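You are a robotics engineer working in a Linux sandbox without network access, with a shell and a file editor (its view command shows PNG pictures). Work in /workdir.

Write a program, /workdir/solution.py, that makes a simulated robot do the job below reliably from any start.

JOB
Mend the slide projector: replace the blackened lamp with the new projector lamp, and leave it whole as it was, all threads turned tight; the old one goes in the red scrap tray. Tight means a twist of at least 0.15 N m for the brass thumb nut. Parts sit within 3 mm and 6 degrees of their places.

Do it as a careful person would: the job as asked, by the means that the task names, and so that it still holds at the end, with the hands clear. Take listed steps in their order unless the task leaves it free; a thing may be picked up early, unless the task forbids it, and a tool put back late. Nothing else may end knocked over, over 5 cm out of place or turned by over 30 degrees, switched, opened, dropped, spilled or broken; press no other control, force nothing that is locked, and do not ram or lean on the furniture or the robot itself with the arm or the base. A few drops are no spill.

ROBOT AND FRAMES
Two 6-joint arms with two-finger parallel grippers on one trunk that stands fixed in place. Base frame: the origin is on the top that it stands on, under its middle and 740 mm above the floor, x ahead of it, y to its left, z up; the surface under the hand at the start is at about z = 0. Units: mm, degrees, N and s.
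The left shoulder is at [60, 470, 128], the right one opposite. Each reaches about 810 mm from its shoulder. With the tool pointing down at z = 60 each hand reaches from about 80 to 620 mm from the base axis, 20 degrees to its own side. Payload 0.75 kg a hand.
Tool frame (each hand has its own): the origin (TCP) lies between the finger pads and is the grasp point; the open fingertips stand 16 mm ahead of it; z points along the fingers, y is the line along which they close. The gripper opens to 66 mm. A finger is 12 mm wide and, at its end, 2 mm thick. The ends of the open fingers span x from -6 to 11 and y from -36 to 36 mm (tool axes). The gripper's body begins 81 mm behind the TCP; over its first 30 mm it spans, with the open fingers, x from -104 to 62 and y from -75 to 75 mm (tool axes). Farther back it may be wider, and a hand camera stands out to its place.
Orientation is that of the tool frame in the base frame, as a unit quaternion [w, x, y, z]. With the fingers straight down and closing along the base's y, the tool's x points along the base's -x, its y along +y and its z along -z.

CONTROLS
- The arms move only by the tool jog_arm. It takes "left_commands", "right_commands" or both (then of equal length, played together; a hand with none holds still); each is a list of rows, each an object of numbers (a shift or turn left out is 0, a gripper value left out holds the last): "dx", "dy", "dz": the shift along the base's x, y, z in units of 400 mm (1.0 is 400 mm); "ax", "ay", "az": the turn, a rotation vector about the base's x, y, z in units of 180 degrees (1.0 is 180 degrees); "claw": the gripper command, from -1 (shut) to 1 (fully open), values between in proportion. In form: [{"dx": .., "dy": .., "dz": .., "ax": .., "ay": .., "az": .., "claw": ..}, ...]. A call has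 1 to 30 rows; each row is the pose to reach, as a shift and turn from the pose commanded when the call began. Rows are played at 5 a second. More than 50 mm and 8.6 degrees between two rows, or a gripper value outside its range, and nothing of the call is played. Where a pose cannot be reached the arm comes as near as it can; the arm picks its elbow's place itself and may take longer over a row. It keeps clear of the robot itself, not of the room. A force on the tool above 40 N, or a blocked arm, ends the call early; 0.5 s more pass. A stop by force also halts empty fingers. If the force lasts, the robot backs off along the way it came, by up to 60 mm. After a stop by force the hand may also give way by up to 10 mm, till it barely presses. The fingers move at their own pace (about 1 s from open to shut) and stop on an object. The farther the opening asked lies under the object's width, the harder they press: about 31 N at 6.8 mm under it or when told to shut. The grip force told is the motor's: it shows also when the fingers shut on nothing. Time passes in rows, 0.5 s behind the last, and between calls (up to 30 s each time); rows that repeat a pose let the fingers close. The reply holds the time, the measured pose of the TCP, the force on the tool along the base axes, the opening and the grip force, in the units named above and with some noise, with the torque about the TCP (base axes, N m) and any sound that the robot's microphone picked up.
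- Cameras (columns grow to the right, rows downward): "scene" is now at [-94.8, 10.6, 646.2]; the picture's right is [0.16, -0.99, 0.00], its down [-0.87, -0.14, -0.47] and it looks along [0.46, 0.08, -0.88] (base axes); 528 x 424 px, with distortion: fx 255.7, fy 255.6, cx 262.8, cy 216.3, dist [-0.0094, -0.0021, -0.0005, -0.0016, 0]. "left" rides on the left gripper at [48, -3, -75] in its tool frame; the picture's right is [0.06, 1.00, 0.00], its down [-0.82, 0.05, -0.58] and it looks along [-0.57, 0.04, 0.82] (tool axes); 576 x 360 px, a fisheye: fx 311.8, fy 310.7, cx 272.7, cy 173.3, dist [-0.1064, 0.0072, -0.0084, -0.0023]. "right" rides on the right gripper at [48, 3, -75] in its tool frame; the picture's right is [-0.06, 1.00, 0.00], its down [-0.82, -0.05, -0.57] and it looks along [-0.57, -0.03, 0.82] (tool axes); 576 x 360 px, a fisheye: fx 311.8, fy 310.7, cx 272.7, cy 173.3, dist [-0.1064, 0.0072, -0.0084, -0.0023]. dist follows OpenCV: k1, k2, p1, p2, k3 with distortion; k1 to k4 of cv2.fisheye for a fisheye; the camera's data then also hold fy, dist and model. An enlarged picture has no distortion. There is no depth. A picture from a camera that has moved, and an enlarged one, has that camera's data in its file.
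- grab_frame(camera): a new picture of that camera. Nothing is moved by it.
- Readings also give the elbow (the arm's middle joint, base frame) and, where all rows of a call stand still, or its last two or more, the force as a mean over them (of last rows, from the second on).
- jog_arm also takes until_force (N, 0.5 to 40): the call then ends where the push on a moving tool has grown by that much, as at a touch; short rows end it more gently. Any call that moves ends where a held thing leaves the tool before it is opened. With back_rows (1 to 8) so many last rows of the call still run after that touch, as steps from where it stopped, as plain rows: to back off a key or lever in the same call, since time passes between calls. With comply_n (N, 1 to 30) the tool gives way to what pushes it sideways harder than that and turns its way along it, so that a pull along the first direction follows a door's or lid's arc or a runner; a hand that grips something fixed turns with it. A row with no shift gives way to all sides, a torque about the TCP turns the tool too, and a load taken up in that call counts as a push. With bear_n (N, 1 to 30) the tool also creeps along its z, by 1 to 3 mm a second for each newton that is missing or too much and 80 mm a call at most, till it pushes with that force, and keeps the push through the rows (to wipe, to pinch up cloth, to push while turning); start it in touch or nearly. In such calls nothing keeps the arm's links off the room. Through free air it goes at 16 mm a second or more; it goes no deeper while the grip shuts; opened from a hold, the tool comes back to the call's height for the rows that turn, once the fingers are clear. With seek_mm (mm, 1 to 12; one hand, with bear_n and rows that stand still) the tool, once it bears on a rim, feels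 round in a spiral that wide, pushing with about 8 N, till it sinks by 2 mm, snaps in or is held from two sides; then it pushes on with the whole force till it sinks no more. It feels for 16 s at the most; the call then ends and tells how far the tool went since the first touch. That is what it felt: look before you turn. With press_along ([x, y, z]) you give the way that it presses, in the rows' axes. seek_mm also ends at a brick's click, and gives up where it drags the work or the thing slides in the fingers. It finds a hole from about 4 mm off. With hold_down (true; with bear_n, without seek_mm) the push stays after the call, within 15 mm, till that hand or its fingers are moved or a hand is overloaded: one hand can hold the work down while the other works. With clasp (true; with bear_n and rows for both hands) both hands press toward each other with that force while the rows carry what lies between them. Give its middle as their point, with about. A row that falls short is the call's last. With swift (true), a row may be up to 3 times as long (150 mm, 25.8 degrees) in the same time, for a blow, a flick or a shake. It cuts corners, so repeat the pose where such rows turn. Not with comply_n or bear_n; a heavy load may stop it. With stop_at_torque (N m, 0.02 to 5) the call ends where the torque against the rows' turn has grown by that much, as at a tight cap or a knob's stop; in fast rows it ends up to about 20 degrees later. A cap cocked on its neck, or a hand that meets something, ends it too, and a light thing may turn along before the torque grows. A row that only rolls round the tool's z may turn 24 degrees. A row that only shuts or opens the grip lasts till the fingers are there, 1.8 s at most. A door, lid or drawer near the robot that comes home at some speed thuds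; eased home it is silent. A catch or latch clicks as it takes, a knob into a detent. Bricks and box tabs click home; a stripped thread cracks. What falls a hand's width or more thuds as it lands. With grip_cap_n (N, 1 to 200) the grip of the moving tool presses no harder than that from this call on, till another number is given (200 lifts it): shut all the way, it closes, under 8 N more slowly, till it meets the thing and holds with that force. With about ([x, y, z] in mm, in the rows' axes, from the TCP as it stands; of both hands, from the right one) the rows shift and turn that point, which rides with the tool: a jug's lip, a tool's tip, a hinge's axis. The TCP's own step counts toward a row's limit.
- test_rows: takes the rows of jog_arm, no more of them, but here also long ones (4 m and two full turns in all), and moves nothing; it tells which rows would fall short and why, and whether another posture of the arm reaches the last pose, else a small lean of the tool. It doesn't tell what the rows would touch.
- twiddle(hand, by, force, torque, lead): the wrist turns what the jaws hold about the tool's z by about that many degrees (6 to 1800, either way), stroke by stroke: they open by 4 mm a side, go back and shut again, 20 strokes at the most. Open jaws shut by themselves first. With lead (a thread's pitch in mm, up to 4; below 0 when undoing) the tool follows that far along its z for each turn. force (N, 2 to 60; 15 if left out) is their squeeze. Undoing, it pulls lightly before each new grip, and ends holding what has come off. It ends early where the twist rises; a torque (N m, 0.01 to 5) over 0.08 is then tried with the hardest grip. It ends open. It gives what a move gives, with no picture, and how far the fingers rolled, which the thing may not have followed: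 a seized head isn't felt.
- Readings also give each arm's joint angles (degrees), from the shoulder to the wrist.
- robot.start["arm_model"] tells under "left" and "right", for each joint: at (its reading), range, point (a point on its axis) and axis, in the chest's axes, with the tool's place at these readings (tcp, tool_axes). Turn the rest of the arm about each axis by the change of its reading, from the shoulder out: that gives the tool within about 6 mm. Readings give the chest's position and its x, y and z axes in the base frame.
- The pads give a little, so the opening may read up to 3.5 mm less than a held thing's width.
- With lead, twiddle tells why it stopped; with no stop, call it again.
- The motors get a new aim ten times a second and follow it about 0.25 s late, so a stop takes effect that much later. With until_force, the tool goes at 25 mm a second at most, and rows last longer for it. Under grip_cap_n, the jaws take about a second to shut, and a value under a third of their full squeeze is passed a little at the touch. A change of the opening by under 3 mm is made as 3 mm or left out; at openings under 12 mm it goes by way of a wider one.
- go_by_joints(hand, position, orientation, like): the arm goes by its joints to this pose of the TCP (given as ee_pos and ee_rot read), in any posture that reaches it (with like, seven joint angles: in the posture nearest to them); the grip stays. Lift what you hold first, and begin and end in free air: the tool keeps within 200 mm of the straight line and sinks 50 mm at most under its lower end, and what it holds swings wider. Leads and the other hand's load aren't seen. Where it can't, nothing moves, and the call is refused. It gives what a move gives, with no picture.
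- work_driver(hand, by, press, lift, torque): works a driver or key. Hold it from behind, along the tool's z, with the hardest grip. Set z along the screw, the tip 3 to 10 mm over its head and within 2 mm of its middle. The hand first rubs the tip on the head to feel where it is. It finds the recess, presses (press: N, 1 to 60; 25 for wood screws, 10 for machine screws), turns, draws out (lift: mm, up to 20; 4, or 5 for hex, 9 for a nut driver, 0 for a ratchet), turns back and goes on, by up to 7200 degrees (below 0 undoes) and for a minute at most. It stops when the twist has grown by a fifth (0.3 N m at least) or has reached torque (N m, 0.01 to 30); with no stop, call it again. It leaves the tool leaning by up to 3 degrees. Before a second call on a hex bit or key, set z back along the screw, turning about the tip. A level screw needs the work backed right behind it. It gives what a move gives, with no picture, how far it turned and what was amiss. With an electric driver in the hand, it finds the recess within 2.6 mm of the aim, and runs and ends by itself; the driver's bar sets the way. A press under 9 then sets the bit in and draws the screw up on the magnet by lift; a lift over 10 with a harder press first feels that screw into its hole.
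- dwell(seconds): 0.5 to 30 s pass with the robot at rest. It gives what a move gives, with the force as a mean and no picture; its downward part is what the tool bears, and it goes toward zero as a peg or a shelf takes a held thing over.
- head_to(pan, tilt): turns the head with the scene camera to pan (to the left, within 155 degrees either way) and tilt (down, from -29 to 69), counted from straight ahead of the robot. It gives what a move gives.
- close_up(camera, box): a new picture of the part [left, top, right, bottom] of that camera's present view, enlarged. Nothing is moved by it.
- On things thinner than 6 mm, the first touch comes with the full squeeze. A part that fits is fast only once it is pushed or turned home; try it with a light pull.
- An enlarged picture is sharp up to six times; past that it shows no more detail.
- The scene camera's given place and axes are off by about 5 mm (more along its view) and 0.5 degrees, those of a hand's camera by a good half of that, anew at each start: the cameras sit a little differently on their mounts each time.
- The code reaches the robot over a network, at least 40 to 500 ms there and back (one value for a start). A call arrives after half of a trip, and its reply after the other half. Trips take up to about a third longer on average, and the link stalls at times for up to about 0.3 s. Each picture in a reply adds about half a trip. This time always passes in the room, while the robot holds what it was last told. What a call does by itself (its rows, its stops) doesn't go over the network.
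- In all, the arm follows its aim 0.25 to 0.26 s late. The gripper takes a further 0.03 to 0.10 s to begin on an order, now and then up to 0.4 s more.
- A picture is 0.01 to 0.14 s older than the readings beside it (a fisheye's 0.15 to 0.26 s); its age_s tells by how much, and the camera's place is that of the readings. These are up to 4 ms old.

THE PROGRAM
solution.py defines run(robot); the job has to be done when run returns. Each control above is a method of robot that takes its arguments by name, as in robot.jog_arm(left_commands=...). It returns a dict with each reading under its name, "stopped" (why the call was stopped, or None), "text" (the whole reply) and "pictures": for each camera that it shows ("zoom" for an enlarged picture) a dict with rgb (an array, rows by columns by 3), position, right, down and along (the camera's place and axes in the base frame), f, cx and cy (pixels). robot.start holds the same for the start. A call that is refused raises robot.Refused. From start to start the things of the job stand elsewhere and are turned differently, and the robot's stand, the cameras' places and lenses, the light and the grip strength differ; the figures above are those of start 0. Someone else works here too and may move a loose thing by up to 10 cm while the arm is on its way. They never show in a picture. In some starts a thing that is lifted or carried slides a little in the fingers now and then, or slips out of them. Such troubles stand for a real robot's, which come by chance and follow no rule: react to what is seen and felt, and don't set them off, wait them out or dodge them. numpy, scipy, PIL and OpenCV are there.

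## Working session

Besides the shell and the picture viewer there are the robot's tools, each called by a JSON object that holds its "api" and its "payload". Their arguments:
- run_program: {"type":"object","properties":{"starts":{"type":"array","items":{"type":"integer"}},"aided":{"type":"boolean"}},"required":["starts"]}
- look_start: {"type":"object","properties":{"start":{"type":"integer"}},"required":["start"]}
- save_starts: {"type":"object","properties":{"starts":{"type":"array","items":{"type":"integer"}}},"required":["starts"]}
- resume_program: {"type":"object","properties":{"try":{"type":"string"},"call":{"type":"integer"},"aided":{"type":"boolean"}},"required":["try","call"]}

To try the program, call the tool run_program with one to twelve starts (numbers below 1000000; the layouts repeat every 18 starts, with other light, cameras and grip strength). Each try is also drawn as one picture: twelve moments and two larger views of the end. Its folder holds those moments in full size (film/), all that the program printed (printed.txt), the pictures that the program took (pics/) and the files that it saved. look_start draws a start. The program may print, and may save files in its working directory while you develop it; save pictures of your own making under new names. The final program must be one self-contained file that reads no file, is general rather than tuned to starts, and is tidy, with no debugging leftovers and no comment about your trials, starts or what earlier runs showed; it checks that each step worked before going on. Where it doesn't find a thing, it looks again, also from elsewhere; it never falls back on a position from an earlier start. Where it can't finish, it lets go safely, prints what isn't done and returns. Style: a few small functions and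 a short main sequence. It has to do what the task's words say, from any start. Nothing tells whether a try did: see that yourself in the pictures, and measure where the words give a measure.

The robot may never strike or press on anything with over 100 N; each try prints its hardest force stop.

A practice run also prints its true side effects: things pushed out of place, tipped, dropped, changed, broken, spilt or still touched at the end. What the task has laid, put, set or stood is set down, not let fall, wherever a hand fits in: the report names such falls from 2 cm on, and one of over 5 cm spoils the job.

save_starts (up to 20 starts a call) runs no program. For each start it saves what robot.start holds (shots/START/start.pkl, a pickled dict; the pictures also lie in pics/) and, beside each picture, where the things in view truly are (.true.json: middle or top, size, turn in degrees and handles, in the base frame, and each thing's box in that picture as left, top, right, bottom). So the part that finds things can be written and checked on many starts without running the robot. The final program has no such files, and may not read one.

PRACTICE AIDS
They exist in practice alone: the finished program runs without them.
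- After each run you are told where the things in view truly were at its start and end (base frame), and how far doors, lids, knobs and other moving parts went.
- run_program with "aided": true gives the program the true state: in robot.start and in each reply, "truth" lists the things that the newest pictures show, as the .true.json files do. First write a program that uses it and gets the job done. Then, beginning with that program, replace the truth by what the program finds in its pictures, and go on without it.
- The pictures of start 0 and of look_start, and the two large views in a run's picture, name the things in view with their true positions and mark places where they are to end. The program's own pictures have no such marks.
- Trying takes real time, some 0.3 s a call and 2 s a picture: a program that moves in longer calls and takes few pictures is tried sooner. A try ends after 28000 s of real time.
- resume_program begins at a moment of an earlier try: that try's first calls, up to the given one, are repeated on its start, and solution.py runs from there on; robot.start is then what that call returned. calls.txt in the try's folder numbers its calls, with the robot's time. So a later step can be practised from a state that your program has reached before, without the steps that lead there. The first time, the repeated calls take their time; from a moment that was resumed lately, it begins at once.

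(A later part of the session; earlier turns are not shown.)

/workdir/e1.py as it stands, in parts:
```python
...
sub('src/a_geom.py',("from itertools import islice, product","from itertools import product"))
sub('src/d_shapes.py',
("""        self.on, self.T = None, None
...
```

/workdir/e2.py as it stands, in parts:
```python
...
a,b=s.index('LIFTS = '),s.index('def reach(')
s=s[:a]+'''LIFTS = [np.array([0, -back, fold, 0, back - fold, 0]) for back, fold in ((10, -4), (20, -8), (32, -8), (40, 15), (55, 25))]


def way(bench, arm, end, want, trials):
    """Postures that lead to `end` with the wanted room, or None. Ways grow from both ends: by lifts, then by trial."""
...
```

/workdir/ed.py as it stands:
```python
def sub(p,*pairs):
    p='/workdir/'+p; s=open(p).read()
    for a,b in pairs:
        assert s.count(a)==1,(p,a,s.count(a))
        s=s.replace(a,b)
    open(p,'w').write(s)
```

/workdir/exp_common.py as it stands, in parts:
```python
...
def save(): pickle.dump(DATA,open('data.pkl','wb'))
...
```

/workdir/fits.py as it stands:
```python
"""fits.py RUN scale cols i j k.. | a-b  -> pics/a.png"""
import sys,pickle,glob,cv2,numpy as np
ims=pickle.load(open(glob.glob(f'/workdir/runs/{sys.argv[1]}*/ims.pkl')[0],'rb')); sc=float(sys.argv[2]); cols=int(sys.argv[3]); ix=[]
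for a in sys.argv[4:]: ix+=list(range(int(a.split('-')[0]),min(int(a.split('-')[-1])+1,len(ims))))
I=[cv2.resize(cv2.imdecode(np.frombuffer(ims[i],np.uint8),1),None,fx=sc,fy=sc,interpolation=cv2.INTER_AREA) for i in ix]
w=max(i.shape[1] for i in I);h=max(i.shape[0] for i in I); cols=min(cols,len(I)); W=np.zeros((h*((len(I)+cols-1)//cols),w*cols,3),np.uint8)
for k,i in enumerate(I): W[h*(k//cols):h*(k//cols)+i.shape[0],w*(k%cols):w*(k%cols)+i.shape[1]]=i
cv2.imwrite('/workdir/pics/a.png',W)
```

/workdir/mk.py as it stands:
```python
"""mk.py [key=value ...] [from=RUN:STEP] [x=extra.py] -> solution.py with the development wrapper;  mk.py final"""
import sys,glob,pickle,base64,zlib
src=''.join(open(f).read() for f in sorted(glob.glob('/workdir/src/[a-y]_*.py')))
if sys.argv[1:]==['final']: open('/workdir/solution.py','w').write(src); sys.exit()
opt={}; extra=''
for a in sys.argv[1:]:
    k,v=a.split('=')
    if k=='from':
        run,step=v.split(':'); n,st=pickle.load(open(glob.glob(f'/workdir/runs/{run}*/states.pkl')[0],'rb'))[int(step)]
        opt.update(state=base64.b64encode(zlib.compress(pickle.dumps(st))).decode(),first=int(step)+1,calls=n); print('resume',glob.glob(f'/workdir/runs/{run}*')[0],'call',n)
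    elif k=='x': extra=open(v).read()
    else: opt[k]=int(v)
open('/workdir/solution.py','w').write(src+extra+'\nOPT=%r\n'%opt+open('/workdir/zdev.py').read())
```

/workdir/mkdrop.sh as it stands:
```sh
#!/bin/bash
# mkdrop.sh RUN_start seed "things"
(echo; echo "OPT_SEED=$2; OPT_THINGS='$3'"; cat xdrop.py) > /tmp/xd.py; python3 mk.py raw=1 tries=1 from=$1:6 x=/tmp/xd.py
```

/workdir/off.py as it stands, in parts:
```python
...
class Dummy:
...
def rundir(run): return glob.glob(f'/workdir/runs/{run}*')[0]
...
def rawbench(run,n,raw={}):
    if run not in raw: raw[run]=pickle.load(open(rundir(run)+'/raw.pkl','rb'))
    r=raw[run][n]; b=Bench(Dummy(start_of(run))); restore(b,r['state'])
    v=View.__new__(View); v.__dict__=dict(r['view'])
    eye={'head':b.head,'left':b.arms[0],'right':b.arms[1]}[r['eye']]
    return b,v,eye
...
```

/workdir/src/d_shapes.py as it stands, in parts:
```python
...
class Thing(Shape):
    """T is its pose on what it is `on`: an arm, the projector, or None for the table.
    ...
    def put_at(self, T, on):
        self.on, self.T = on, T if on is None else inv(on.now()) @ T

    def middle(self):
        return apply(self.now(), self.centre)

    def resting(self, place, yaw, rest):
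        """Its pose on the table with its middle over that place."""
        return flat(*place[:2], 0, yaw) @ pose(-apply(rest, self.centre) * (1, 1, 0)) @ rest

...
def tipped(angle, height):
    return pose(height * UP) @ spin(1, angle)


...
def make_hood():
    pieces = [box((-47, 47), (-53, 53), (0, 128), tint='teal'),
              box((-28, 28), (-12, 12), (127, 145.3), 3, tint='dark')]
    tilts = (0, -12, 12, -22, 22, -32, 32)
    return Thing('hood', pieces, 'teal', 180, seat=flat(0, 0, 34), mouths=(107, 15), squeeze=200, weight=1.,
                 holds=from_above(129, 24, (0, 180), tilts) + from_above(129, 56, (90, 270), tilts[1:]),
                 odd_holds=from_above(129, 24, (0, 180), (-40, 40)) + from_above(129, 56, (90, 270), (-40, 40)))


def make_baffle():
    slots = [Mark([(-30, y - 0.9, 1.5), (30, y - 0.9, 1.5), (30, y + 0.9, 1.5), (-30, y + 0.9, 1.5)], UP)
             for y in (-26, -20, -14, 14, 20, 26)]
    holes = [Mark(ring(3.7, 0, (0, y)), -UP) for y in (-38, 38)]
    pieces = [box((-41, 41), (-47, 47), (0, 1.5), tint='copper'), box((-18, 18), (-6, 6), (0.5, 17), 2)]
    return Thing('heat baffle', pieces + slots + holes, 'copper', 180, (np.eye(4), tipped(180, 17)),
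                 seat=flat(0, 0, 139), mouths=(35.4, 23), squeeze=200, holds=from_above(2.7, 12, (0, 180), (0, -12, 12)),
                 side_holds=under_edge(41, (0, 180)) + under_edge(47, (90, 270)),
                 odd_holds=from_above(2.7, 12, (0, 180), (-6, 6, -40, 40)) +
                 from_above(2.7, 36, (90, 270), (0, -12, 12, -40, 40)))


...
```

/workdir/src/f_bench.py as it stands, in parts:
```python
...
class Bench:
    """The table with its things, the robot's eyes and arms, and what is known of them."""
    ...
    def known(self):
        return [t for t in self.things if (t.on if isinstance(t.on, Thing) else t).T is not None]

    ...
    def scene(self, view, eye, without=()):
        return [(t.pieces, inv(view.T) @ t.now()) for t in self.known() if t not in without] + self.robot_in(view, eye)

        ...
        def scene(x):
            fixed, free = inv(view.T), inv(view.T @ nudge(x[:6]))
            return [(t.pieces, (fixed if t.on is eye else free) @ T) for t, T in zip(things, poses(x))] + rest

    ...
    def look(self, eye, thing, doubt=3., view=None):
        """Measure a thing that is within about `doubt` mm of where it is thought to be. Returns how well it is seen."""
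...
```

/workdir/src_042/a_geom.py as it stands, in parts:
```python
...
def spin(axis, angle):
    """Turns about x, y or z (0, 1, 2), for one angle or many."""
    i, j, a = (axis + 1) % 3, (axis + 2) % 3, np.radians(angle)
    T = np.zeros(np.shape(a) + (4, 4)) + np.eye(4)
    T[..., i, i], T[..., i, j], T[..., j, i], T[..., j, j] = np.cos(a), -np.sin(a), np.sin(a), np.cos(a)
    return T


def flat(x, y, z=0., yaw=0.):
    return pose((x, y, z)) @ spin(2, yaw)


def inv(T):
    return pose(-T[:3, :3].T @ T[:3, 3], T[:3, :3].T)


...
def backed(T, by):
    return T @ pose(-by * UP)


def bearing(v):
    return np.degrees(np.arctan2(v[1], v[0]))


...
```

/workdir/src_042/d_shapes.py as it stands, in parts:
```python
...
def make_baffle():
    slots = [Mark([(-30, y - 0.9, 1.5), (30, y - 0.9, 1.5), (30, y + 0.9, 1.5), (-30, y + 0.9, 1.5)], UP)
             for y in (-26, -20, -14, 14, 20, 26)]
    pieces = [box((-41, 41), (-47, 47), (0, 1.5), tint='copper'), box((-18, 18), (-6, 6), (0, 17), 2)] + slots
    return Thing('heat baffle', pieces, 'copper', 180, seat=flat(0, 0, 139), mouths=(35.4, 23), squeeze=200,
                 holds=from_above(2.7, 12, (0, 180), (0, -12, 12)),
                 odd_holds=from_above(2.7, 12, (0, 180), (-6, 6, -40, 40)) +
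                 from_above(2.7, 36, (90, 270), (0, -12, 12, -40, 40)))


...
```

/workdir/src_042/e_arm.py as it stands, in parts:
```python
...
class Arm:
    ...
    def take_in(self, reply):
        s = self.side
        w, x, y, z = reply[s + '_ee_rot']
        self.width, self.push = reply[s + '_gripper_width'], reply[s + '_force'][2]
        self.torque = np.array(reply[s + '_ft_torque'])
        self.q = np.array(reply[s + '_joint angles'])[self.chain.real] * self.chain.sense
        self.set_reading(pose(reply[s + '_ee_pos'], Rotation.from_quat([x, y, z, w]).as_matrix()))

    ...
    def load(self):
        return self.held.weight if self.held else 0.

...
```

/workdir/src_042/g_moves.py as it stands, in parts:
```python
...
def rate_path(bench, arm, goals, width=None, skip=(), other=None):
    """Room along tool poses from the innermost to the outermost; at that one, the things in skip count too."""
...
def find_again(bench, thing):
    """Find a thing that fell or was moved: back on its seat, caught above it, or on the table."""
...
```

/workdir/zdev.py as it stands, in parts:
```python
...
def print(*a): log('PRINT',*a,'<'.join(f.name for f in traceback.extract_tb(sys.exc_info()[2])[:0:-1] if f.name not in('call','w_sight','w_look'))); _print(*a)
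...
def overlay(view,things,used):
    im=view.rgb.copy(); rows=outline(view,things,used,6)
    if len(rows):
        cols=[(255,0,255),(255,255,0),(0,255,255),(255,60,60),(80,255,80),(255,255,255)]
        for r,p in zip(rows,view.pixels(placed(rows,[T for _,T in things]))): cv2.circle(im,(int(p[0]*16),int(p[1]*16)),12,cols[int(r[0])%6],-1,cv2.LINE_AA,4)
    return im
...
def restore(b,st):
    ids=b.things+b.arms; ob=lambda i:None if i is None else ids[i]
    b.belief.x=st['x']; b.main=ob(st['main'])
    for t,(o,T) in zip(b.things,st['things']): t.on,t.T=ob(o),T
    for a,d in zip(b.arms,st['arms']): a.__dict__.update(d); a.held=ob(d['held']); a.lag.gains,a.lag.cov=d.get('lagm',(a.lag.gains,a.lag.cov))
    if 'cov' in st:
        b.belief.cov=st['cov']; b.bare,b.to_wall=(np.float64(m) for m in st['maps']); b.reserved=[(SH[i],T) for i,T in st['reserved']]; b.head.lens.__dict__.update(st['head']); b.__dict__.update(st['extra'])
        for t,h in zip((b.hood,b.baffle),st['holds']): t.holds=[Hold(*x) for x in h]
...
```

```bash
cd /workdir && python3 - <<'EOF'
from ed import sub
sub('src/d_shapes.py',("(0.5, 17), 2)]","(0, 17), 2)]"))
EOF
ls runs/042_start300013/pics | wc -l; ls runs/042_start300013/pics | sed -n '60,100p' | tr '\n' ' '; cat > /tmp/t1.py <<'EOF'
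from off import *
b,v,eye=rawbench('042_start300013',32)
t=b.baffle
t.T=t.resting(t.middle(),48,t.rests[1])
print(b.look(eye,t,8.,v), t.middle(), t.T[:3,2], bearing(t.T[:,0]))
im=overlay(v,[(t.pieces,inv(v.T)@t.T)]+b.scene(v,eye,[t]),used=[0]); Image.fromarray(im).save('pics/a.png')
st=pickle.load(open(rundir('042_start300013')+'/states.pkl','rb')); b2=Bench(Dummy(st[3][1]['start'])); restore(b2,st[3][1])
b2.baffle.on,b2.baffle.T=None,t.T
print([(x.name,x.middle().round()) for x in b2.known()])
for arm in b2.arms:
  for h in b2.baffle.side_holds:
    tool=t.T@h.T
    r=rate_path(b2,arm,[backed(tool,d) for d in (0,26,60)],25,[b2.baffle],[])
    print(arm.side,tool[:3,3].round(),tool[:3,2].round(2),r and (round(r[0],1),r[1][0].round()))
EOF
python3 /tmp/t1.py
```

```text
232
174_zoom.png 179_zoom.json 179_zoom.png 182_zoom.json 182_zoom.png 195_zoom.json 195_zoom.png 199_zoom.json 199_zoom.png 212_zoom.json 212_zoom.png 215_zoom.json 215_zoom.png 219_zoom.json 219_zoom.png 232_zoom.json 232_zoom.png 238_scene.json 238_scene.png 239_zoom.json 239_zoom.png 240_scene.json 240_scene.png 241_zoom.json 241_zoom.png 243_left.json 243_left.png 244_zoom.json 244_zoom.png 248_zoom.json 248_zoom.png 251_zoom.json 251_zoom.png 262_zoom.json 262_zoom.png 265_zoom.json 265_zoom.png 266_zoom.json 266_zoom.png 274_zoom.json 274_zoom.png 1.0 [99.03 34.52  9.84] [ 0.   -0.01 -1.  ] -132.93269610873557
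[('projector', array([258.,  15.,  87.])), ('thumb nut', array([200., 182.,  17.])), ('thumb nut', array([140., 101.,  18.])), ('hood', array([281., 241.,  75.])), ('heat baffle', array([99., 35., 10.])), ('chimney', array([300.,  66.,  84.])), ('old lamp', array([300.,  66.,  79.])), ('new lamp', array([ 163., -316.,   22.])), ('scrap tray', array([103., 284.,  22.])), ('lamp board', array([ 142., -274.,    9.]))]
left [123.  57.  25.] [-0.52 -0.57 -0.64] (-21.4, array([ 61.,  19., 123.,  73.,  50., -37.]))
left [120.  61.  25.] [-0.52 -0.57 -0.64] (-20.4, array([ 61.,  19., 124.,  74.,  50., 142.]))
left [75. 12. 26.] [ 0.52  0.56 -0.65] None
left [78.  9. 26.] [ 0.52  0.56 -0.65] None
left [126.   6.  26.] [-0.56  0.52 -0.65] None
left [129.  10.  26.] [-0.56  0.52 -0.65] None
left [72. 63. 25.] [ 0.56 -0.53 -0.64] (2.7, array([ 108.,   17.,  129.,  -83.,   47., -136.]))
left [69. 59. 25.] [ 0.56 -0.53 -0.64] (-13.2, array([108.,  17., 128., -83.,  47.,  44.]))
right [123.  57.  25.] [-0.52 -0.57 -0.64] None
right [120.  61.  25.] [-0.52 -0.57 -0.64] None
right [75. 12. 26.] [ 0.52  0.56 -0.65] (-32.5, array([-103.,   24.,  113.,   76.,   39.,  -28.]))
right [78.  9. 26.] [ 0.52  0.56 -0.65] (-28.4, array([-103.,   23.,  114.,   77.,   38.,  151.]))
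right [126.   6.  26.] [-0.56  0.52 -0.65] (-25.0, array([ -64.,   28.,  106.,  -69.,   50., -151.]))
right [129.  10.  26.] [-0.56  0.52 -0.65] (-28.9, array([-64.,  29., 105., -69.,  51.,  29.]))
right [72. 63. 25.] [ 0.56 -0.53 -0.64] None
right [69. 59. 25.] [ 0.56 -0.53 -0.64] None
```

View /workdir/pics/a.png

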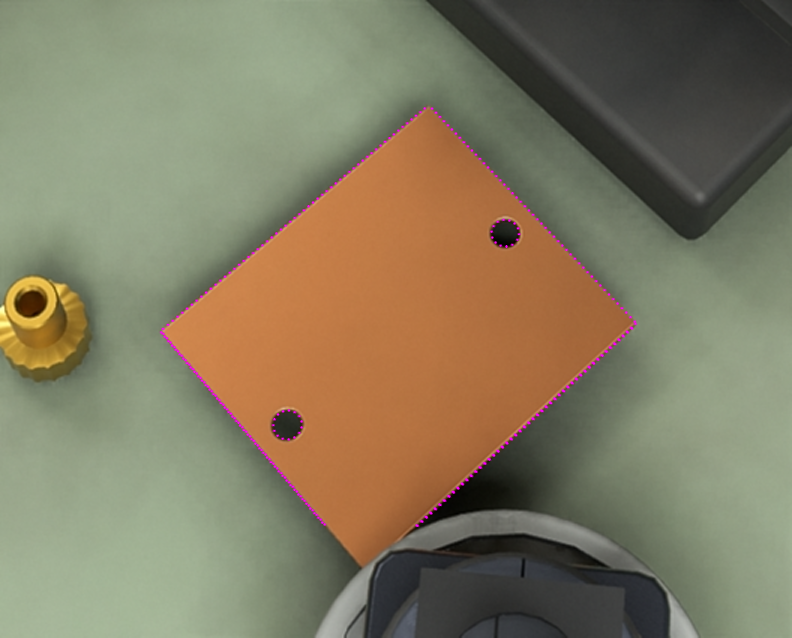

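```bash
cd /workdir && cat > /tmp/x1.py <<'EOF'

def resync(bench):
    r = bench.robot.dwell(seconds=.5)
    for arm in bench.arms:
        arm.take_in(r); arm.aim = arm.chain.tool(arm.q + arm.lag(arm.q, 0, 0))
    bench.baffle.put_at(flat(170, 54, 200), None); find_again(bench, bench.baffle)
_so = steps_of
def steps_of(b): return _so(b)[:4] + [('r', resync, ()), _so(b)[9]]
EOF
python3 mk.py raw=1 tries=3 from=042_start300013:3 x=/tmp/x1.py
```

```text
resume /workdir/runs/042_start300013 call 181
```

{"api": "resume_program", "payload": {"try": "042_start300013", "call": 204, "aided": true}}

```text
start 300013: the program ran to its end; ended at 409 s after 81 calls; force stops 0; side effects: none; picture: runs/043_start300013/film.png
truly, at the start (base frame, mm): slide projector middle [258.0, 19.0, 87.0], turned -130.0 degrees; lamp hood middle [300.0, 70.0, 107.0], turned -130.0 degrees; new projector lamp middle [165.0, -312.0, 24.0], turned 67.0 degrees; brass thumb nut middle [270.0, 94.0, 178.0], turned -130.0 degrees; brass thumb nut middle [329.0, 46.0, 178.0], turned -130.0 degrees; scrap top [105.0, 289.0, 4.0], turned -129.0 degrees; projector leaflet middle [469.0, 402.0, 133.0], turned -95.0 degrees; red scrap tray middle [105.0, 289.0, 15.0], turned -129.0 degrees; spare lamp parts board middle [145.0, -270.0, 11.0], turned -101.0 degrees
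truly, at the end (base frame, mm): slide projector middle [258.0, 19.0, 87.0], turned -130.0 degrees; lamp chimney middle [300.0, 70.0, 84.0], turned -130.0 degrees; copper heat baffle middle [299.0, 70.0, 147.0], turned 51.0 degrees; lamp hood middle [278.0, 247.0, 73.0], turned 19.0 degrees; new projector lamp middle [165.0, -312.0, 24.0], turned 67.0 degrees; brass thumb nut middle [198.0, 185.0, 16.0], turned -55.0 degrees; brass thumb nut middle [93.0, 131.0, 16.0], turned 99.0 degrees; blackened lamp middle [300.0, 70.0, 79.0], turned -130.0 degrees; scrap top [105.0, 289.0, 4.0], turned -129.0 degrees; red scrap tray middle [105.0, 289.0, 15.0], turned -129.0 degrees; projector leaflet middle [469.0, 402.0, 133.0], turned -95.0 degrees; spare lamp parts board middle [145.0, -270.0, 11.0], turned -101.0 degrees
Done.
```

```bash
cd /workdir && cut -c1-175 runs/043_start300013/log.txt | head -75
```

```text
===== STEP 4 resync [] t 0 cpu 1
  FIT0 h look<spot<find 0.36 n659 1.0s  | heat baffle 0.36 [-4.7 -1.2 14.7 -0.3 -1.  -1. ]
   -> heat baffle [104.4  35.1   8.5] axis [0. 0. 1.] yaw 48 err [-4.4  1.9  0.5] tilt [180]
  FIT1 h look<spot<find 1.00 n260 0.0s  | heat baffle 1.00 [-0.3 -0.9  1.4 -0.4 -0.1 -1. ]
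   -> heat baffle [99.2 33.7  9.9] axis [ 0.   -0.01 -1.  ] yaw -133 err [ 0.8  3.3 -0.9] tilt [180]
  FIT2 h look<spot<find 0.60 n264 0.7s  | heat baffle 0.65 [ -1.6   4.7  -3.4 -10.2   3.9  -7.7]
   -> heat baffle [99.5 34.6  8.5] axis [-0.  0. -1.] yaw -36 err [0.5 2.4 0.5] tilt [180]
  FIT3 h look<spot<find 0.22 n649 1.0s  | heat baffle 0.22 [-2.   8.   0.1  0.  -0.3 -6.8]
   -> heat baffle [104.4  35.1   8.5] axis [0. 0. 1.] yaw 144 err [-4.4  1.9  0.5] tilt [180]
CHECKPOINT 4 calls 184 True
===== STEP 5 put_on ['heat baffle'] t 316.2 cpu 3
320.4 l jaws<approach<grip B[287.8 465.4 343.9] ln[ 5.5 -1.8] j6 0 lag[1.2 1.2 3.2 0.1] F[3.0, -0.9, 3.4] Mz0.0 w25.0/0.1  
321.6 l swing<swing<reach B[201.6 466.7 390.5] ln[ 5.5 -1.6] j6 0 lag F[-0.8, -0.3, -3.7] Mz-0.02 w25.0/0.1  
323.6 l swing<swing<swing B[309.9 289.5 236.2] ln[26.5 18.2] j6 -71 lag F[1.3, -1.3, 3.1] Mz0.11 w25.0/0.0  
325.5 l swing<swing<swing B[39.7 94.1 63.3] ln[ 32.4 -30. ] j6 -143 lag F[-0.1, -1.3, 0.9] Mz0.14 w25.0/0.1  
  FIT4 l look<measure<approach 0.89 n279 0.2s  | heat baffle 0.92 [-5.5 -2.7 -2.4 -0.4  0.8 -0.5]
   -> heat baffle [93.7 31.1  7.5] axis [-0.01 -0.01 -1.  ] yaw 47 err [6.3 5.9 1.5] tilt [180]
326.8 l jaws<approach<grip B[39.5 94.2 62.9] ln[ 32.2 -30. ] j6 -143 lag[-1.1 -0.9  2.7 -0.6] F[-0.4, -1.4, 1.3] Mz0.11 w25.0/0.1  
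328.0 l go<reach<approach B[53.9 73.6 39.8] ln[ 31.6 -30.6] j6 -138 lag[ 0.2 -6.2  6.6 -0.2] F[1.0, 3.9, 2.9] Mz0.1 w25.0/0.0  
  FIT5 l look<measure<approach 0.89 n295 0.0s  | heat baffle 0.93 [ 2.1 -1.1  0.8 -0.3  0.   0.5]
   -> heat baffle [95.9 29.9  8.3] axis [-0.01 -0.02 -1.  ] yaw 47 err [4.1 7.1 0.7] tilt [180]
329.1 l go<settle<scoop B[53.8 74.1 23.3] ln[ 31.8 -30.4] j6 -133 lag[-1.3 -0.7  2.7 -0.6] F[-0.3, -1.1, 2.6] Mz0.08 w25.0/0.1  
331.1 l go<scoop<grip B[69.1 58.8 24.7] ln[ 31.6 -30.7] j6 -135 lag[ 1.3 -7.   6.3 -0.1] F[-0.2, 4.2, 1.1] Mz0.14 w25.0/0.1  
332.3 l jaws<scoop<grip B[72.2 53.7 34.2] ln[ 32.2 -31.4] j6 -135 lag[-1.7 -1.9 -3.2 -0.3] F[0.9, 6.1, 9.9] Mz0.19 w5.9/33.0  
336.0 l go<scoop<grip B[71.1 58.7 74.2] ln[ 32.  -30.6] j6 -148 lag[-3.6 -6.1 15.3 -0.4] F[1.2, 0.3, -5.0] Mz-0.12 w1.7/33.3  
336.8 l jaws<grasp<scoop B[71.  58.6 74.4] ln[ 32.  -30.7] j6 -147 lag[-3.5 -6.  15.1 -0.3] F[0.6, -0.9, -5.1] Mz-0.08 w1.7/32.9  
337.6 l jaws<grasp<scoop B[70.9 58.5 74.6] ln[ 32.  -30.7] j6 -148 lag[-3.4 -5.9 14.9 -0.3] F[0.0, -1.0, -5.4] Mz-0.08 w1.7/32.8  
339.1 l go<lift_out<pick B[70.4 58.4 84.4] ln[ 31.6 -30.9] j6 -150 lag[-1.1 -5.7 15.2  0.3] F[0.5, 0.0, -4.3] Mz-0.06 w1.7/32.7  
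340.7 l go<lift_out<pick B[ 70.7  59.  107. ] ln[ 31.8 -30.8] j6 -156 lag[-1.3 -5.7 13.9  0.1] F[0.7, 0.4, -4.5] Mz-0.06 w1.7/32.6  
  FIT6 l look<lift_out<pick 0.78 n255 0.0s  | heat baffle 0.91 [-0.8 -0.3 -0.9  0.1 -1.2 -0.8]
   -> heat baffle [91.5 37.8 76. ] axis [-0.49  0.41 -0.77] yaw 48 inhand [ -0.8 -26.1   1.1] [-0.02  1.    0.  ] err [ 3.5  5.2 -2. ] tilt [141]
346.2 l swing<swing<put B[104.7  76.4 207.5] ln[ 39.7 -29.5] j6 -156 lag F[-0.1, -0.5, -4.2] Mz0.0 w1.7/32.5  
REFUSED go_by_joints it found no way there; nothing moved swing<swing<put
   from [ 108.   -5.  120.  -70.   64. -156.] to [144.   3.   0. 137. -78.  60.  43.]
348.4 l swing<swing<swing B[ -7.5  97.7 146. ] ln[ 30.4 -38.4] j6 -57 lag F[0.3, -0.8, 1.6] Mz-0.07 w1.7/33.1  
350.5 l swing<swing<swing B[-96.3 156.2  92.4] ln[ 18.9 -44.6] j6 42 lag F[-0.2, -0.8, 0.7] Mz-0.04 w1.7/32.3  
  FIT7 l look<put<park 0.85 n253 0.0s  | heat baffle 0.95 [ 0.3  0.  -0.2 -0.4 -0.2  0.6]
   -> heat baffle [-78.6 118.5  77.9] axis [ 0.2  -0.49  0.85] yaw -158 inhand [ -0.5 -25.9   1. ] [-0.02  1.   -0.01] err [ 5.6  0.5 -1.9] tilt [32]
352.1 l go<put<park B[-95.9 156.   62.2] ln[ 19.6 -44.4] j6 50 lag[-2.2 -0.9  3.  -0.5] F[-1.0, -0.7, 1.1] Mz0.1 w1.7/33.7  
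353.2 l go<feel<put B[-95.9 156.3  59.3] ln[ 19.3 -44.4] j6 51 lag[ 0.8 -3.   3.3  0.3] F[-1.4, 0.1, 0.9] Mz0.1 w1.7/33.2  
354.4 l go<feel<put B[-96.5 154.   57.4] ln[ 19.3 -44.4] j6 52 lag[-3.3 -4.2  6.1  0.1] F[1.8, 2.2, 0.8] Mz0.08 w1.7/32.8  
355.8 l go<feel<put B[-95.9 155.2  54.6] ln[ 19.4 -44.4] j6 52 lag[-2.5 -0.3  3.  -0.6] F[-0.7, -0.9, 1.7] Mz0.05 w1.7/33.3  
356.9 l go<feel<put B[-95.6 155.8  51.9] ln[ 19.5 -44.3] j6 53 lag[-3.  -0.8  3.1 -0.8] F[0.2, -1.4, 1.4] Mz0.1 w1.7/33.0  
357.7 l go<feel<put B[-96.1 156.5  50. ] ln[ 19.5 -44.3] j6 53 lag[-2.5 -1.6  2.6 -0.7] F[-0.2, 0.3, 1.8] Mz0.03 w1.7/33.1  
358.8 l go<feel<put B[-96.5 155.2  48. ] ln[ 19.2 -44.4] j6 54 lag[ 1.2 -2.   2.2  0.2] F[-1.0, 0.8, 2.9] Mz0.08 w1.7/32.9  
359.8 l go<feel<put B[-96.7 154.9  46.3] ln[ 19.3 -44.7] j6 55 lag[-1.8 -0.1  1.4 -0.4] F[-0.4, -0.7, 3.1] Mz0.0 w1.7/32.8  
361.0 l go<feel<put B[-96.7 154.6  45.4] ln[ 19.3 -44.8] j6 56 lag[ 2.1 -0.9 -0.8  0.3] F[-1.9, 1.6, 5.5] Mz0.08 w1.7/33.0  
361.8 l go<put<park B[-96.7 153.9  45.4] ln[ 19.2 -45. ] j6 56 lag[ 1.7 -1.6  2.5  0.4] F[-0.3, 1.8, 4.1] Mz0.06 w1.7/32.7  
362.9 l jaws<let_go<put B[-96.3 153.8  45. ] ln[ 19.3 -44.9] j6 56 lag[ 1.2 -1.5  2.9  0.2] F[-1.3, 0.1, 2.2] Mz0.03 w15.8/0.4  
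364.3 l go<let_go<put B[-108.4  182.8   66. ] ln[ 19.7 -44.9] j6 52 lag[-1.2  2.   6.8 -0.2] F[-3.0, -2.8, -3.4] Mz-0.07 w15.7/0.0  
  FIT8 l look<check<park 0.82 n655 0.2s  | heat baffle 0.95 [-3.5 11.7  2.4  1.   0.7 -0.1]
   -> heat baffle [-83.4 129.8  10.9] axis [ 0.01 -0.02  1.  ] yaw -158 err [ 7.4 -3.8 -1.9] tilt [0]
365.8 l jaws<approach<grip B[-108.   183.2   67.7] ln[ 19.5 -44.9] j6 52 lag[-1.7  1.6  5.2 -0.2] F[-3.4, -2.2, -3.2] Mz0.04 w25.7/0.0  
368.1 l swing<swing<reach B[-83.8 127.8  81.4] ln[-0.4  1.1] j6 -44 lag F[1.7, 5.3, -0.5] Mz0.07 w25.7/0.2  
  FIT9 l look<measure<approach 0.96 n723 0.2s  | heat baffle 0.99 [ 2.4 -5.7  1.3 -1.1 -0.7 -0.9]
   -> heat baffle [-81.  124.2  12.2] axis [0. 0. 1.] yaw -159 err [ 5.   1.8 -3.2] tilt [0]
369.3 l jaws<approach<grip B[-84.2 127.6  81.9] ln[-0.5  1.2] j6 -44 lag[-0.5 -5.5  6.5  0.4] F[1.0, 4.9, -1.6] Mz0.04 w25.7/0.1  
370.5 l go<reach<approach B[-82.4 122.5  48.8] ln[ 0.1 -0.3] j6 -44 lag[-2.  -0.1  2.  -0.2] F[0.0, -1.8, 2.3] Mz0.0 w25.7/0.0  
  FIT10 l look<measure<approach 0.96 n651 0.1s  | heat baffle 0.99 [ 1.9 -0.5 -2.5 -0.4 -0.4 -0.1]
   -> heat baffle [-79.1 123.7   9.7] axis [-0.01  0.01  1.  ] yaw -159 err [ 3.1  2.3 -0.7] tilt [0]
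371.6 l go<settle<approach B[-80.8 122.7  45.2] ln[ 0.3 -0.7] j6 -44 lag[-1.9 -0.6  3.1  0.3] F[-1.0, -1.3, 2.7] Mz-0.03 w25.7/0.0  
372.6 l go<feel<grip B[-81.5 122.1  37.2] ln[ 0.4 -0.7] j6 -43 lag[-1.6  0.2  1.8 -0.3] F[0.0, -1.9, 1.1] Mz-0.01 w25.7/0.1  
373.5 l go<feel<grip B[-80.9 122.8  28.1] ln[ 0.7 -0.7] j6 -43 lag[-2.3 -0.5  1.7 -0.7] F[0.4, -1.1, 2.1] Mz0.09 w25.7/0.2  
374.3 l go<feel<grip B[-81.  122.7  20.1] ln[ 0.5 -0.4] j6 -44 lag[ 0.5 -1.4  2.2  0.3] F[-0.7, -1.0, 1.5] Mz0.04 w25.7/0.1  
375.5 l jaws<grasp<grip B[-80.8 122.8  19. ] ln[ 0.3 -0.4] j6 -44 lag[ 0.3 -1.6  3.3  0.2] F[-1.0, -2.1, 4.4] Mz-0.06 w11.3/32.0  
376.4 l jaws<grasp<grip B[-80.8 122.8  19. ] ln[ 0.3 -0.4] j6 -44 lag[ 0.3 -1.6  3.3  0.2] F[-2.3, -1.8, 3.8] Mz-0.03 w11.3/32.9  
378.4 l go<lift_out<pick B[-81.2 122.9  27.3] ln[ 0.3 -0.1] j6 -44 lag[-1.6 -7.6 13.7  0.1] F[0.0, 0.2, -4.2] Mz0.01 w11.3/33.1  
379.6 l go<lift_out<pick B[-81.  122.4  48.5] ln[0.4 0.2] j6 -44 lag[-1.2 -6.7 13.8 -0.1] F[-0.5, 0.4, -4.7] Mz0.03 w11.3/32.9  
  FIT11 l look<lift_out<pick 0.99 n449 0.1s  | heat baffle 1.00 [-0.3 -0.1 -1.7  0.3 -0.2 -0.1]
   -> heat baffle [-79.8 123.5  40.6] axis [-0. -0.  1.] yaw -159 inhand [-1.   0.3  0.3] [-0.  0. -1.] err [ 3.8  1.5 -3.6] tilt [1]
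381.4 l swing<swing<lower_in B[-57.4 176.  209.6] ln[0.5 0.4] j6 -44 lag F[0.4, 0.1, -3.9] Mz-0.01 w11.3/33.2  
383.3 l swing<swing<lower_in P[-22.3 -56.7 299.8] ln[-0.3 -0.2] j6 -68 lag F[-2.7, 5.8, -6.6] Mz0.07 w11.3/33.0  
384.4 l swing<swing<lower_in P[ -0.5   0.4 202.5] ln[-0.3 -0.1] j6 -68 lag F[0.8, -1.7, 1.2] Mz-0.05 w11.3/32.5  
  FIT12 l look<lower_in<seat 0.97 n441 0.1s  | heat baffle 0.99 [-0.   0.   0.1  0.2  0.1 -0.1]
   -> heat baffle [301.6  67.1 194.5] axis [ 0. -0.  1.] yaw -130 inhand [-1.   0.3  0.5] [-0.    0.01 -1.  ] err [-0.6  3.9 -2.5] tilt [0]
```

View /workdir/runs/043_start300013/film.png

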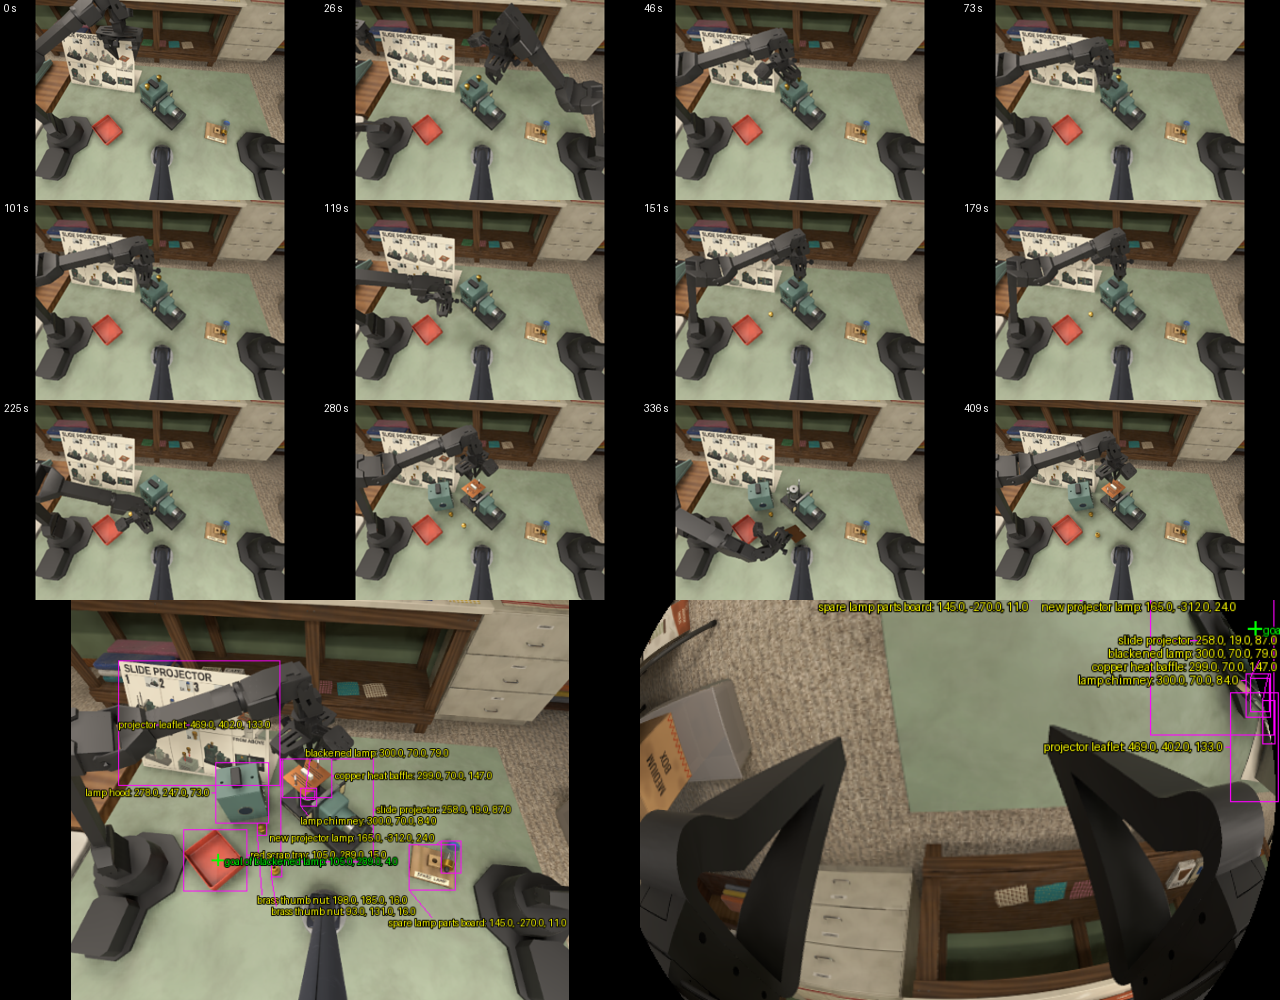

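```bash
cd /workdir && for f in $(grep -l "left the tool" runs/*/log.txt); do echo "$f: $(grep -m1 -B0 -A1 'left the tool' $f | cut -c1-110 | tr '\n' '|')  END: $(grep 'PRINT [DN]' $f | tail -1 | cut -c1-40)"; done; ls runs | wc -l; ls runs | sed 's/_start.*//' | uniq -c | tr '\n' ' '
```

```text
runs/029_start42/log.txt: 284.6 l go<lift_out<pick P[ -2.4  -1.1 268.5] ln[21.6  0.5] j6 -61 lag[-1.6  1.  18.9  0. ] F[0.3, 0.2, 1.0] M|PRINT Trouble: the hood is not where it should be lose<rows<go<lift_out<pick<take_off|  END: PRINT Not done: fit the hood, fit the th
runs/034_start1007/log.txt: 400.8 r swing<swing<hand_over B[206.4 -64.  135.3] ln[-12.7 -19.2] j6 -3 lag F[2.4, 9.6, 0.6] Mz-0.02 w8.0/0.0|PRINT Trouble: the new lamp is not where it should be lose<by_joints<swing<swing<hand_over<fetch<put_on|  END: PRINT Done. 
runs/038_start200029/log.txt: 287.2 l go<lift_out<pick P[  1.9   1.5 334.4] ln[-0.  -0.9] j6 93 lag[-1.2  3.8 12.9  0. ] F[-0.2, -4.1, 2.9] |PRINT Trouble: the hood is not where it should be lose<rows<go<lift_out<pick<take_off|  END: PRINT Done. 
runs/042_start300013/log.txt: 309.6 l swing<swing<put B[170.4  53.8 215.7] ln[0.1 0.8] j6 -13 lag F[1.5, 7.1, -3.8] Mz0.0 w0.0/22.8 stopped |PRINT Trouble: the heat baffle is not where it should be lose<by_joints<swing<swing<put<park<take_off|  END: PRINT Not done: fit the heat baffle, fit
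106
      1 002       1 003       3 004       2 005       1 006       1 007       1 008       1 009       1 010       1 011       1 012       1 013       1 014       1 015       2 016       3 017       2 018       1 019       1 020       1 021       1 022       1 023       4 024       1 025       1 026       4 027       6 028       6 029       1 030       1 031       1 032       1 033      12 034      12 038       1 039       1 040      12 041      12 042       1 043 
```

```bash
cd /workdir && cp -r src src_043 && python3 - <<'EOF'
from ed import sub
sub('src/d_shapes.py',
('''    return Thing('hood', pieces, 'teal', 180, seat=flat(0, 0, 34), mouths=(107, 15), squeeze=200, weight=1.,
''','''    return Thing('hood', pieces, 'teal', 180, (np.eye(4), tipped(90, 47), tipped(90, 53) @ spin(2, 90)),
                 seat=flat(0, 0, 34), mouths=(107, 15), squeeze=200, weight=1.,
'''))
EOF
./mkdrop.sh 042_start300009 1 "hood hood hood"; grep -n "hood" runs/042_start300009/log.txt | sed -n 1,12p | cut -c1-150
```

```text
resume /workdir/runs/042_start300009 call 276
4:  FIT0 h look<spot<survey 0.78 n502 0.4s  | projector 0.85 [ 4.7 -9.   1.9 -0.6 -0.2  2.3] | thumb nut 0.62 [ 2.6  0.3  0.2 -0.1  0.3 -1.3] | thumb 
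6:  FIT1 h sight<survey<prepare 0.91 n657 0.1s cam [-7.1 -2.4 14.6 -0.1  0.9  2. ] | thumb nut 0.93 [ 0. -0. -0.  0.  0. -0.] | thumb nut 1.00 [-0. -0
11:  FIT2 l sight<calibrate<calibrate 0.93 n653 0.3s cam [ 0.9  0.1  1.   0.8  3.7 -2. ] | thumb nut 0.99 [ 0.  -0.1  0.  -0.   0.   0. ] | thumb nut 
13:  FIT3 l sight<calibrate<calibrate 0.90 n838 0.1s cam [ 1.3 -2.4  0.1 -0.4  0.1  0.8] | thumb nut 0.98 [-0.   0.   0.1 -0.   0.  -0. ] | thumb nut 
15:  FIT4 l sight<calibrate<calibrate 0.91 n594 0.1s cam [-0.3  0.6  0.6  0.5 -0.1 -0.4] | thumb nut 0.95 [-0.  -0.   0.1 -0.  -0.  -0. ] | thumb nut 
17:  FIT5 l sight<calibrate<calibrate 0.87 n847 0.1s cam [ 0.4 -0.4 -0.3 -0.1  0.5  0.5] | thumb nut 0.98 [-0.  0.  0. -0. -0. -0.] | thumb nut 0.99 [
19:  FIT6 l sight<calibrate<calibrate 0.86 n974 0.1s cam [-1.2 -1.2 -1.3 -0.4  0.   0. ] | thumb nut 0.98 [-0.1 -0.   0.1  0.  -0.  -0. ] | thumb nut 
26:  FIT7 r sight<calibrate<calibrate 0.86 n820 0.3s cam [-5.7 -2.5 -5.6  2.7 -2.8  1. ] | thumb nut 1.00 [ 0.2 -0.1 -0.1  0.   0.  -0. ] | thumb nut 
28:  FIT8 r sight<calibrate<calibrate 0.88 n986 0.1s cam [-1.9  1.   0.5 -0.2  0.   0.4] | thumb nut 0.99 [-0.  0.  0. -0.  0. -0.] | thumb nut 0.97 [
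30:  FIT9 r sight<calibrate<calibrate 0.79 n846 0.6s cam [-0.3  2.4  1.8  0.4  0.3  0.2] | thumb nut 0.94 [ 0.  0.  0.  0.  0. -0.] | thumb nut 0.99 [
32:  FIT10 r sight<calibrate<calibrate 0.88 n964 0.1s cam [ 0.7 -0.3  1.  -0.2 -0.   0.1] | thumb nut 0.98 [ 0.   0.1  0.1 -0.  -0.  -0. ] | thumb nut
34:  FIT11 r sight<calibrate<calibrate 0.92 n875 0.1s cam [ 1.   0.2  0.3 -0.1 -0.3  0.2] | thumb nut 1.00 [ 0.1 -0.1  0.  -0.   0.   0. ] | thumb nut
```

{"api": "resume_program", "payload": {"try": "042_start300009", "call": 276, "aided": true}}

```text
start 300009: the program ran to its end; ended at 560 s after 315 calls; force stops 0; side effects: none; picture: runs/044_start300009/film.png
truly, at the start (base frame, mm): slide projector middle [161.0, 0.0, 87.0], turned -79.0 degrees; lamp hood middle [149.0, 65.0, 107.0], turned -79.0 degrees; new projector lamp middle [92.0, -307.0, 24.0], turned -164.0 degrees; brass thumb nut middle [111.0, 58.0, 178.0], turned -79.0 degrees; brass thumb nut middle [186.0, 72.0, 178.0], turned -79.0 degrees; scrap top [69.0, 252.0, 4.0], turned -116.0 degrees; projector leaflet middle [406.0, 361.0, 133.0], turned -88.0 degrees; red scrap tray middle [69.0, 252.0, 15.0], turned -116.0 degrees; spare lamp parts board middle [118.0, -281.0, 11.0], turned -102.0 degrees
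truly, at the end (base frame, mm): slide projector middle [161.0, 0.0, 87.0], turned -79.0 degrees; lamp chimney middle [-198.0, 179.0, 50.0], turned -42.0 degrees; copper heat baffle middle [224.0, 284.0, 9.0], turned 173.0 degrees; lamp hood middle [-41.0, 289.0, 47.0], turned -88.0 degrees; new projector lamp middle [92.0, -307.0, 24.0], turned -164.0 degrees; brass thumb nut middle [184.0, 200.0, 16.0], turned 11.0 degrees; brass thumb nut middle [25.0, 75.0, 11.0], turned -118.0 degrees; blackened lamp middle [95.0, 247.0, 20.0], turned -46.0 degrees; scrap top [95.0, 238.0, 4.0], turned -103.0 degrees; projector leaflet middle [406.0, 361.0, 133.0], turned -88.0 degrees; spare lamp parts board middle [118.0, -281.0, 11.0], turned -102.0 degrees; red scrap tray middle [95.0, 238.0, 15.0], turned -103.0 degrees
Trouble: the hood is not where it should be
Trouble: the hood does not get into the hand
Trouble: the hood does not get into the hand
Trouble: the hood does not get into the hand
Trouble: the hood does not get into the hand
Trouble: the hood does not get into the hand
Trouble: the hood does not get into the hand
Trouble: the hood does not get into the hand
Trouble: the hood does not get into the hand
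Trouble: the hood does not get into the hand
Trouble: the hood does not get into the hand
Trouble: the hood does not get into the hand
Done.
```

```bash
cd /workdir && grep -n "DROP\|TRUTH\|TEST\|FIT\|->" runs/044_start300009/log.txt | cut -c1-150 | sed -n 7,26p; python3 fits.py 044_start300009 0.6 4 3 4 5 6 7 8 9 10
```

```text
26:DROP hood [-33. 188. 277.] v [ 15. -10.  -0.] ['heard: thud']
31:  FIT3 h look<spot<find 0.60 n350 0.5s  | hood 0.67 [-2.5 -7.8 -2.  -4.3 -1.8 -3.7]
32:   -> hood [-47.2 288.9  53. ] axis [-0.1   0.99  0.  ] yaw -174 err [ 6.2  0.1 -6. ] tilt [90]
33:  FIT4 h look<spot<find 0.52 n306 0.8s  | hood 0.61 [  2.1 -12.5  -4.7  -0.2  -1.2  13.5]
34:   -> hood [-26.4 287.4  47. ] axis [ 0.98 -0.21  0.  ] yaw -12 err [-14.6   1.6  -0. ] tilt [90]
35:  FIT5 h look<spot<find 0.58 n369 0.6s  | hood 0.68 [17.2 -0.3  2.5  0.6 -0.4  2.8]
36:   -> hood [-41.9 273.4  47. ] axis [1. 0. 0.] yaw 0 err [ 0.9 15.6 -0. ] tilt [90]
37:  FIT6 h look<spot<find 0.92 n365 0.0s  | hood 0.98 [-2.2 -2.7  1.4  0.1 -0.   8.1]
38:   -> hood [-45.  291.7  48.4] axis [-0.04  1.    0.  ] yaw 78 err [ 4.  -2.7 -1.4] tilt [90]
39:TRUTH hood [([-41.0, 289.0, 47.0], -88.0, 90)] believed [-45. 292.  48.] [-0.04  1.    0.  ]
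41:  FIT7 l look<check<look_over 0.92 n202 0.0s  | hood 0.99 [ 2.7 -1.5  1.6 -1.   0.2 -0.4]
42:   -> hood [-42.3 290.2  49.9] axis [-0.03  1.   -0.01] yaw 76 err [ 1.3 -1.2 -2.9] tilt [90]
44:  FIT8 l look<check<look_over 0.94 n197 0.0s  | hood 0.97 [ 1.8 -0.3  0.2  0.1  0.2  0.5]
45:   -> hood [-40.5 289.8  50.1] axis [-0.04  1.   -0.01] yaw 64 err [-0.5 -0.8 -3.1] tilt [90]
47:  FIT9 l look<check<look_over 0.92 n195 0.0s  | hood 0.97 [-0.6  0.1  0.6 -0.  -0.3 -0.3]
48:   -> hood [-41.1 290.   50.7] axis [-0.03  1.   -0.01] yaw 84 err [ 0.1 -1.  -3.7] tilt [90]
50:  FIT10 l look<check<look_over 0.91 n194 0.0s  | hood 0.98 [-0.4 -0.   0.1 -0.   0.1 -0.1]
51:   -> hood [-41.5 290.   50.9] axis [-0.03  1.   -0.01] yaw 74 err [ 0.5 -1.  -3.9] tilt [90]
53:  FIT11 l look<check<look_over 0.94 n195 0.0s  | hood 0.99 [ 0.1  0.3 -0.4 -0.  -0.1 -0.1]
54:   -> hood [-41.4 290.2  50.4] axis [-0.03  1.   -0.01] yaw 81 err [ 0.4 -1.2 -3.4] tilt [90]
```

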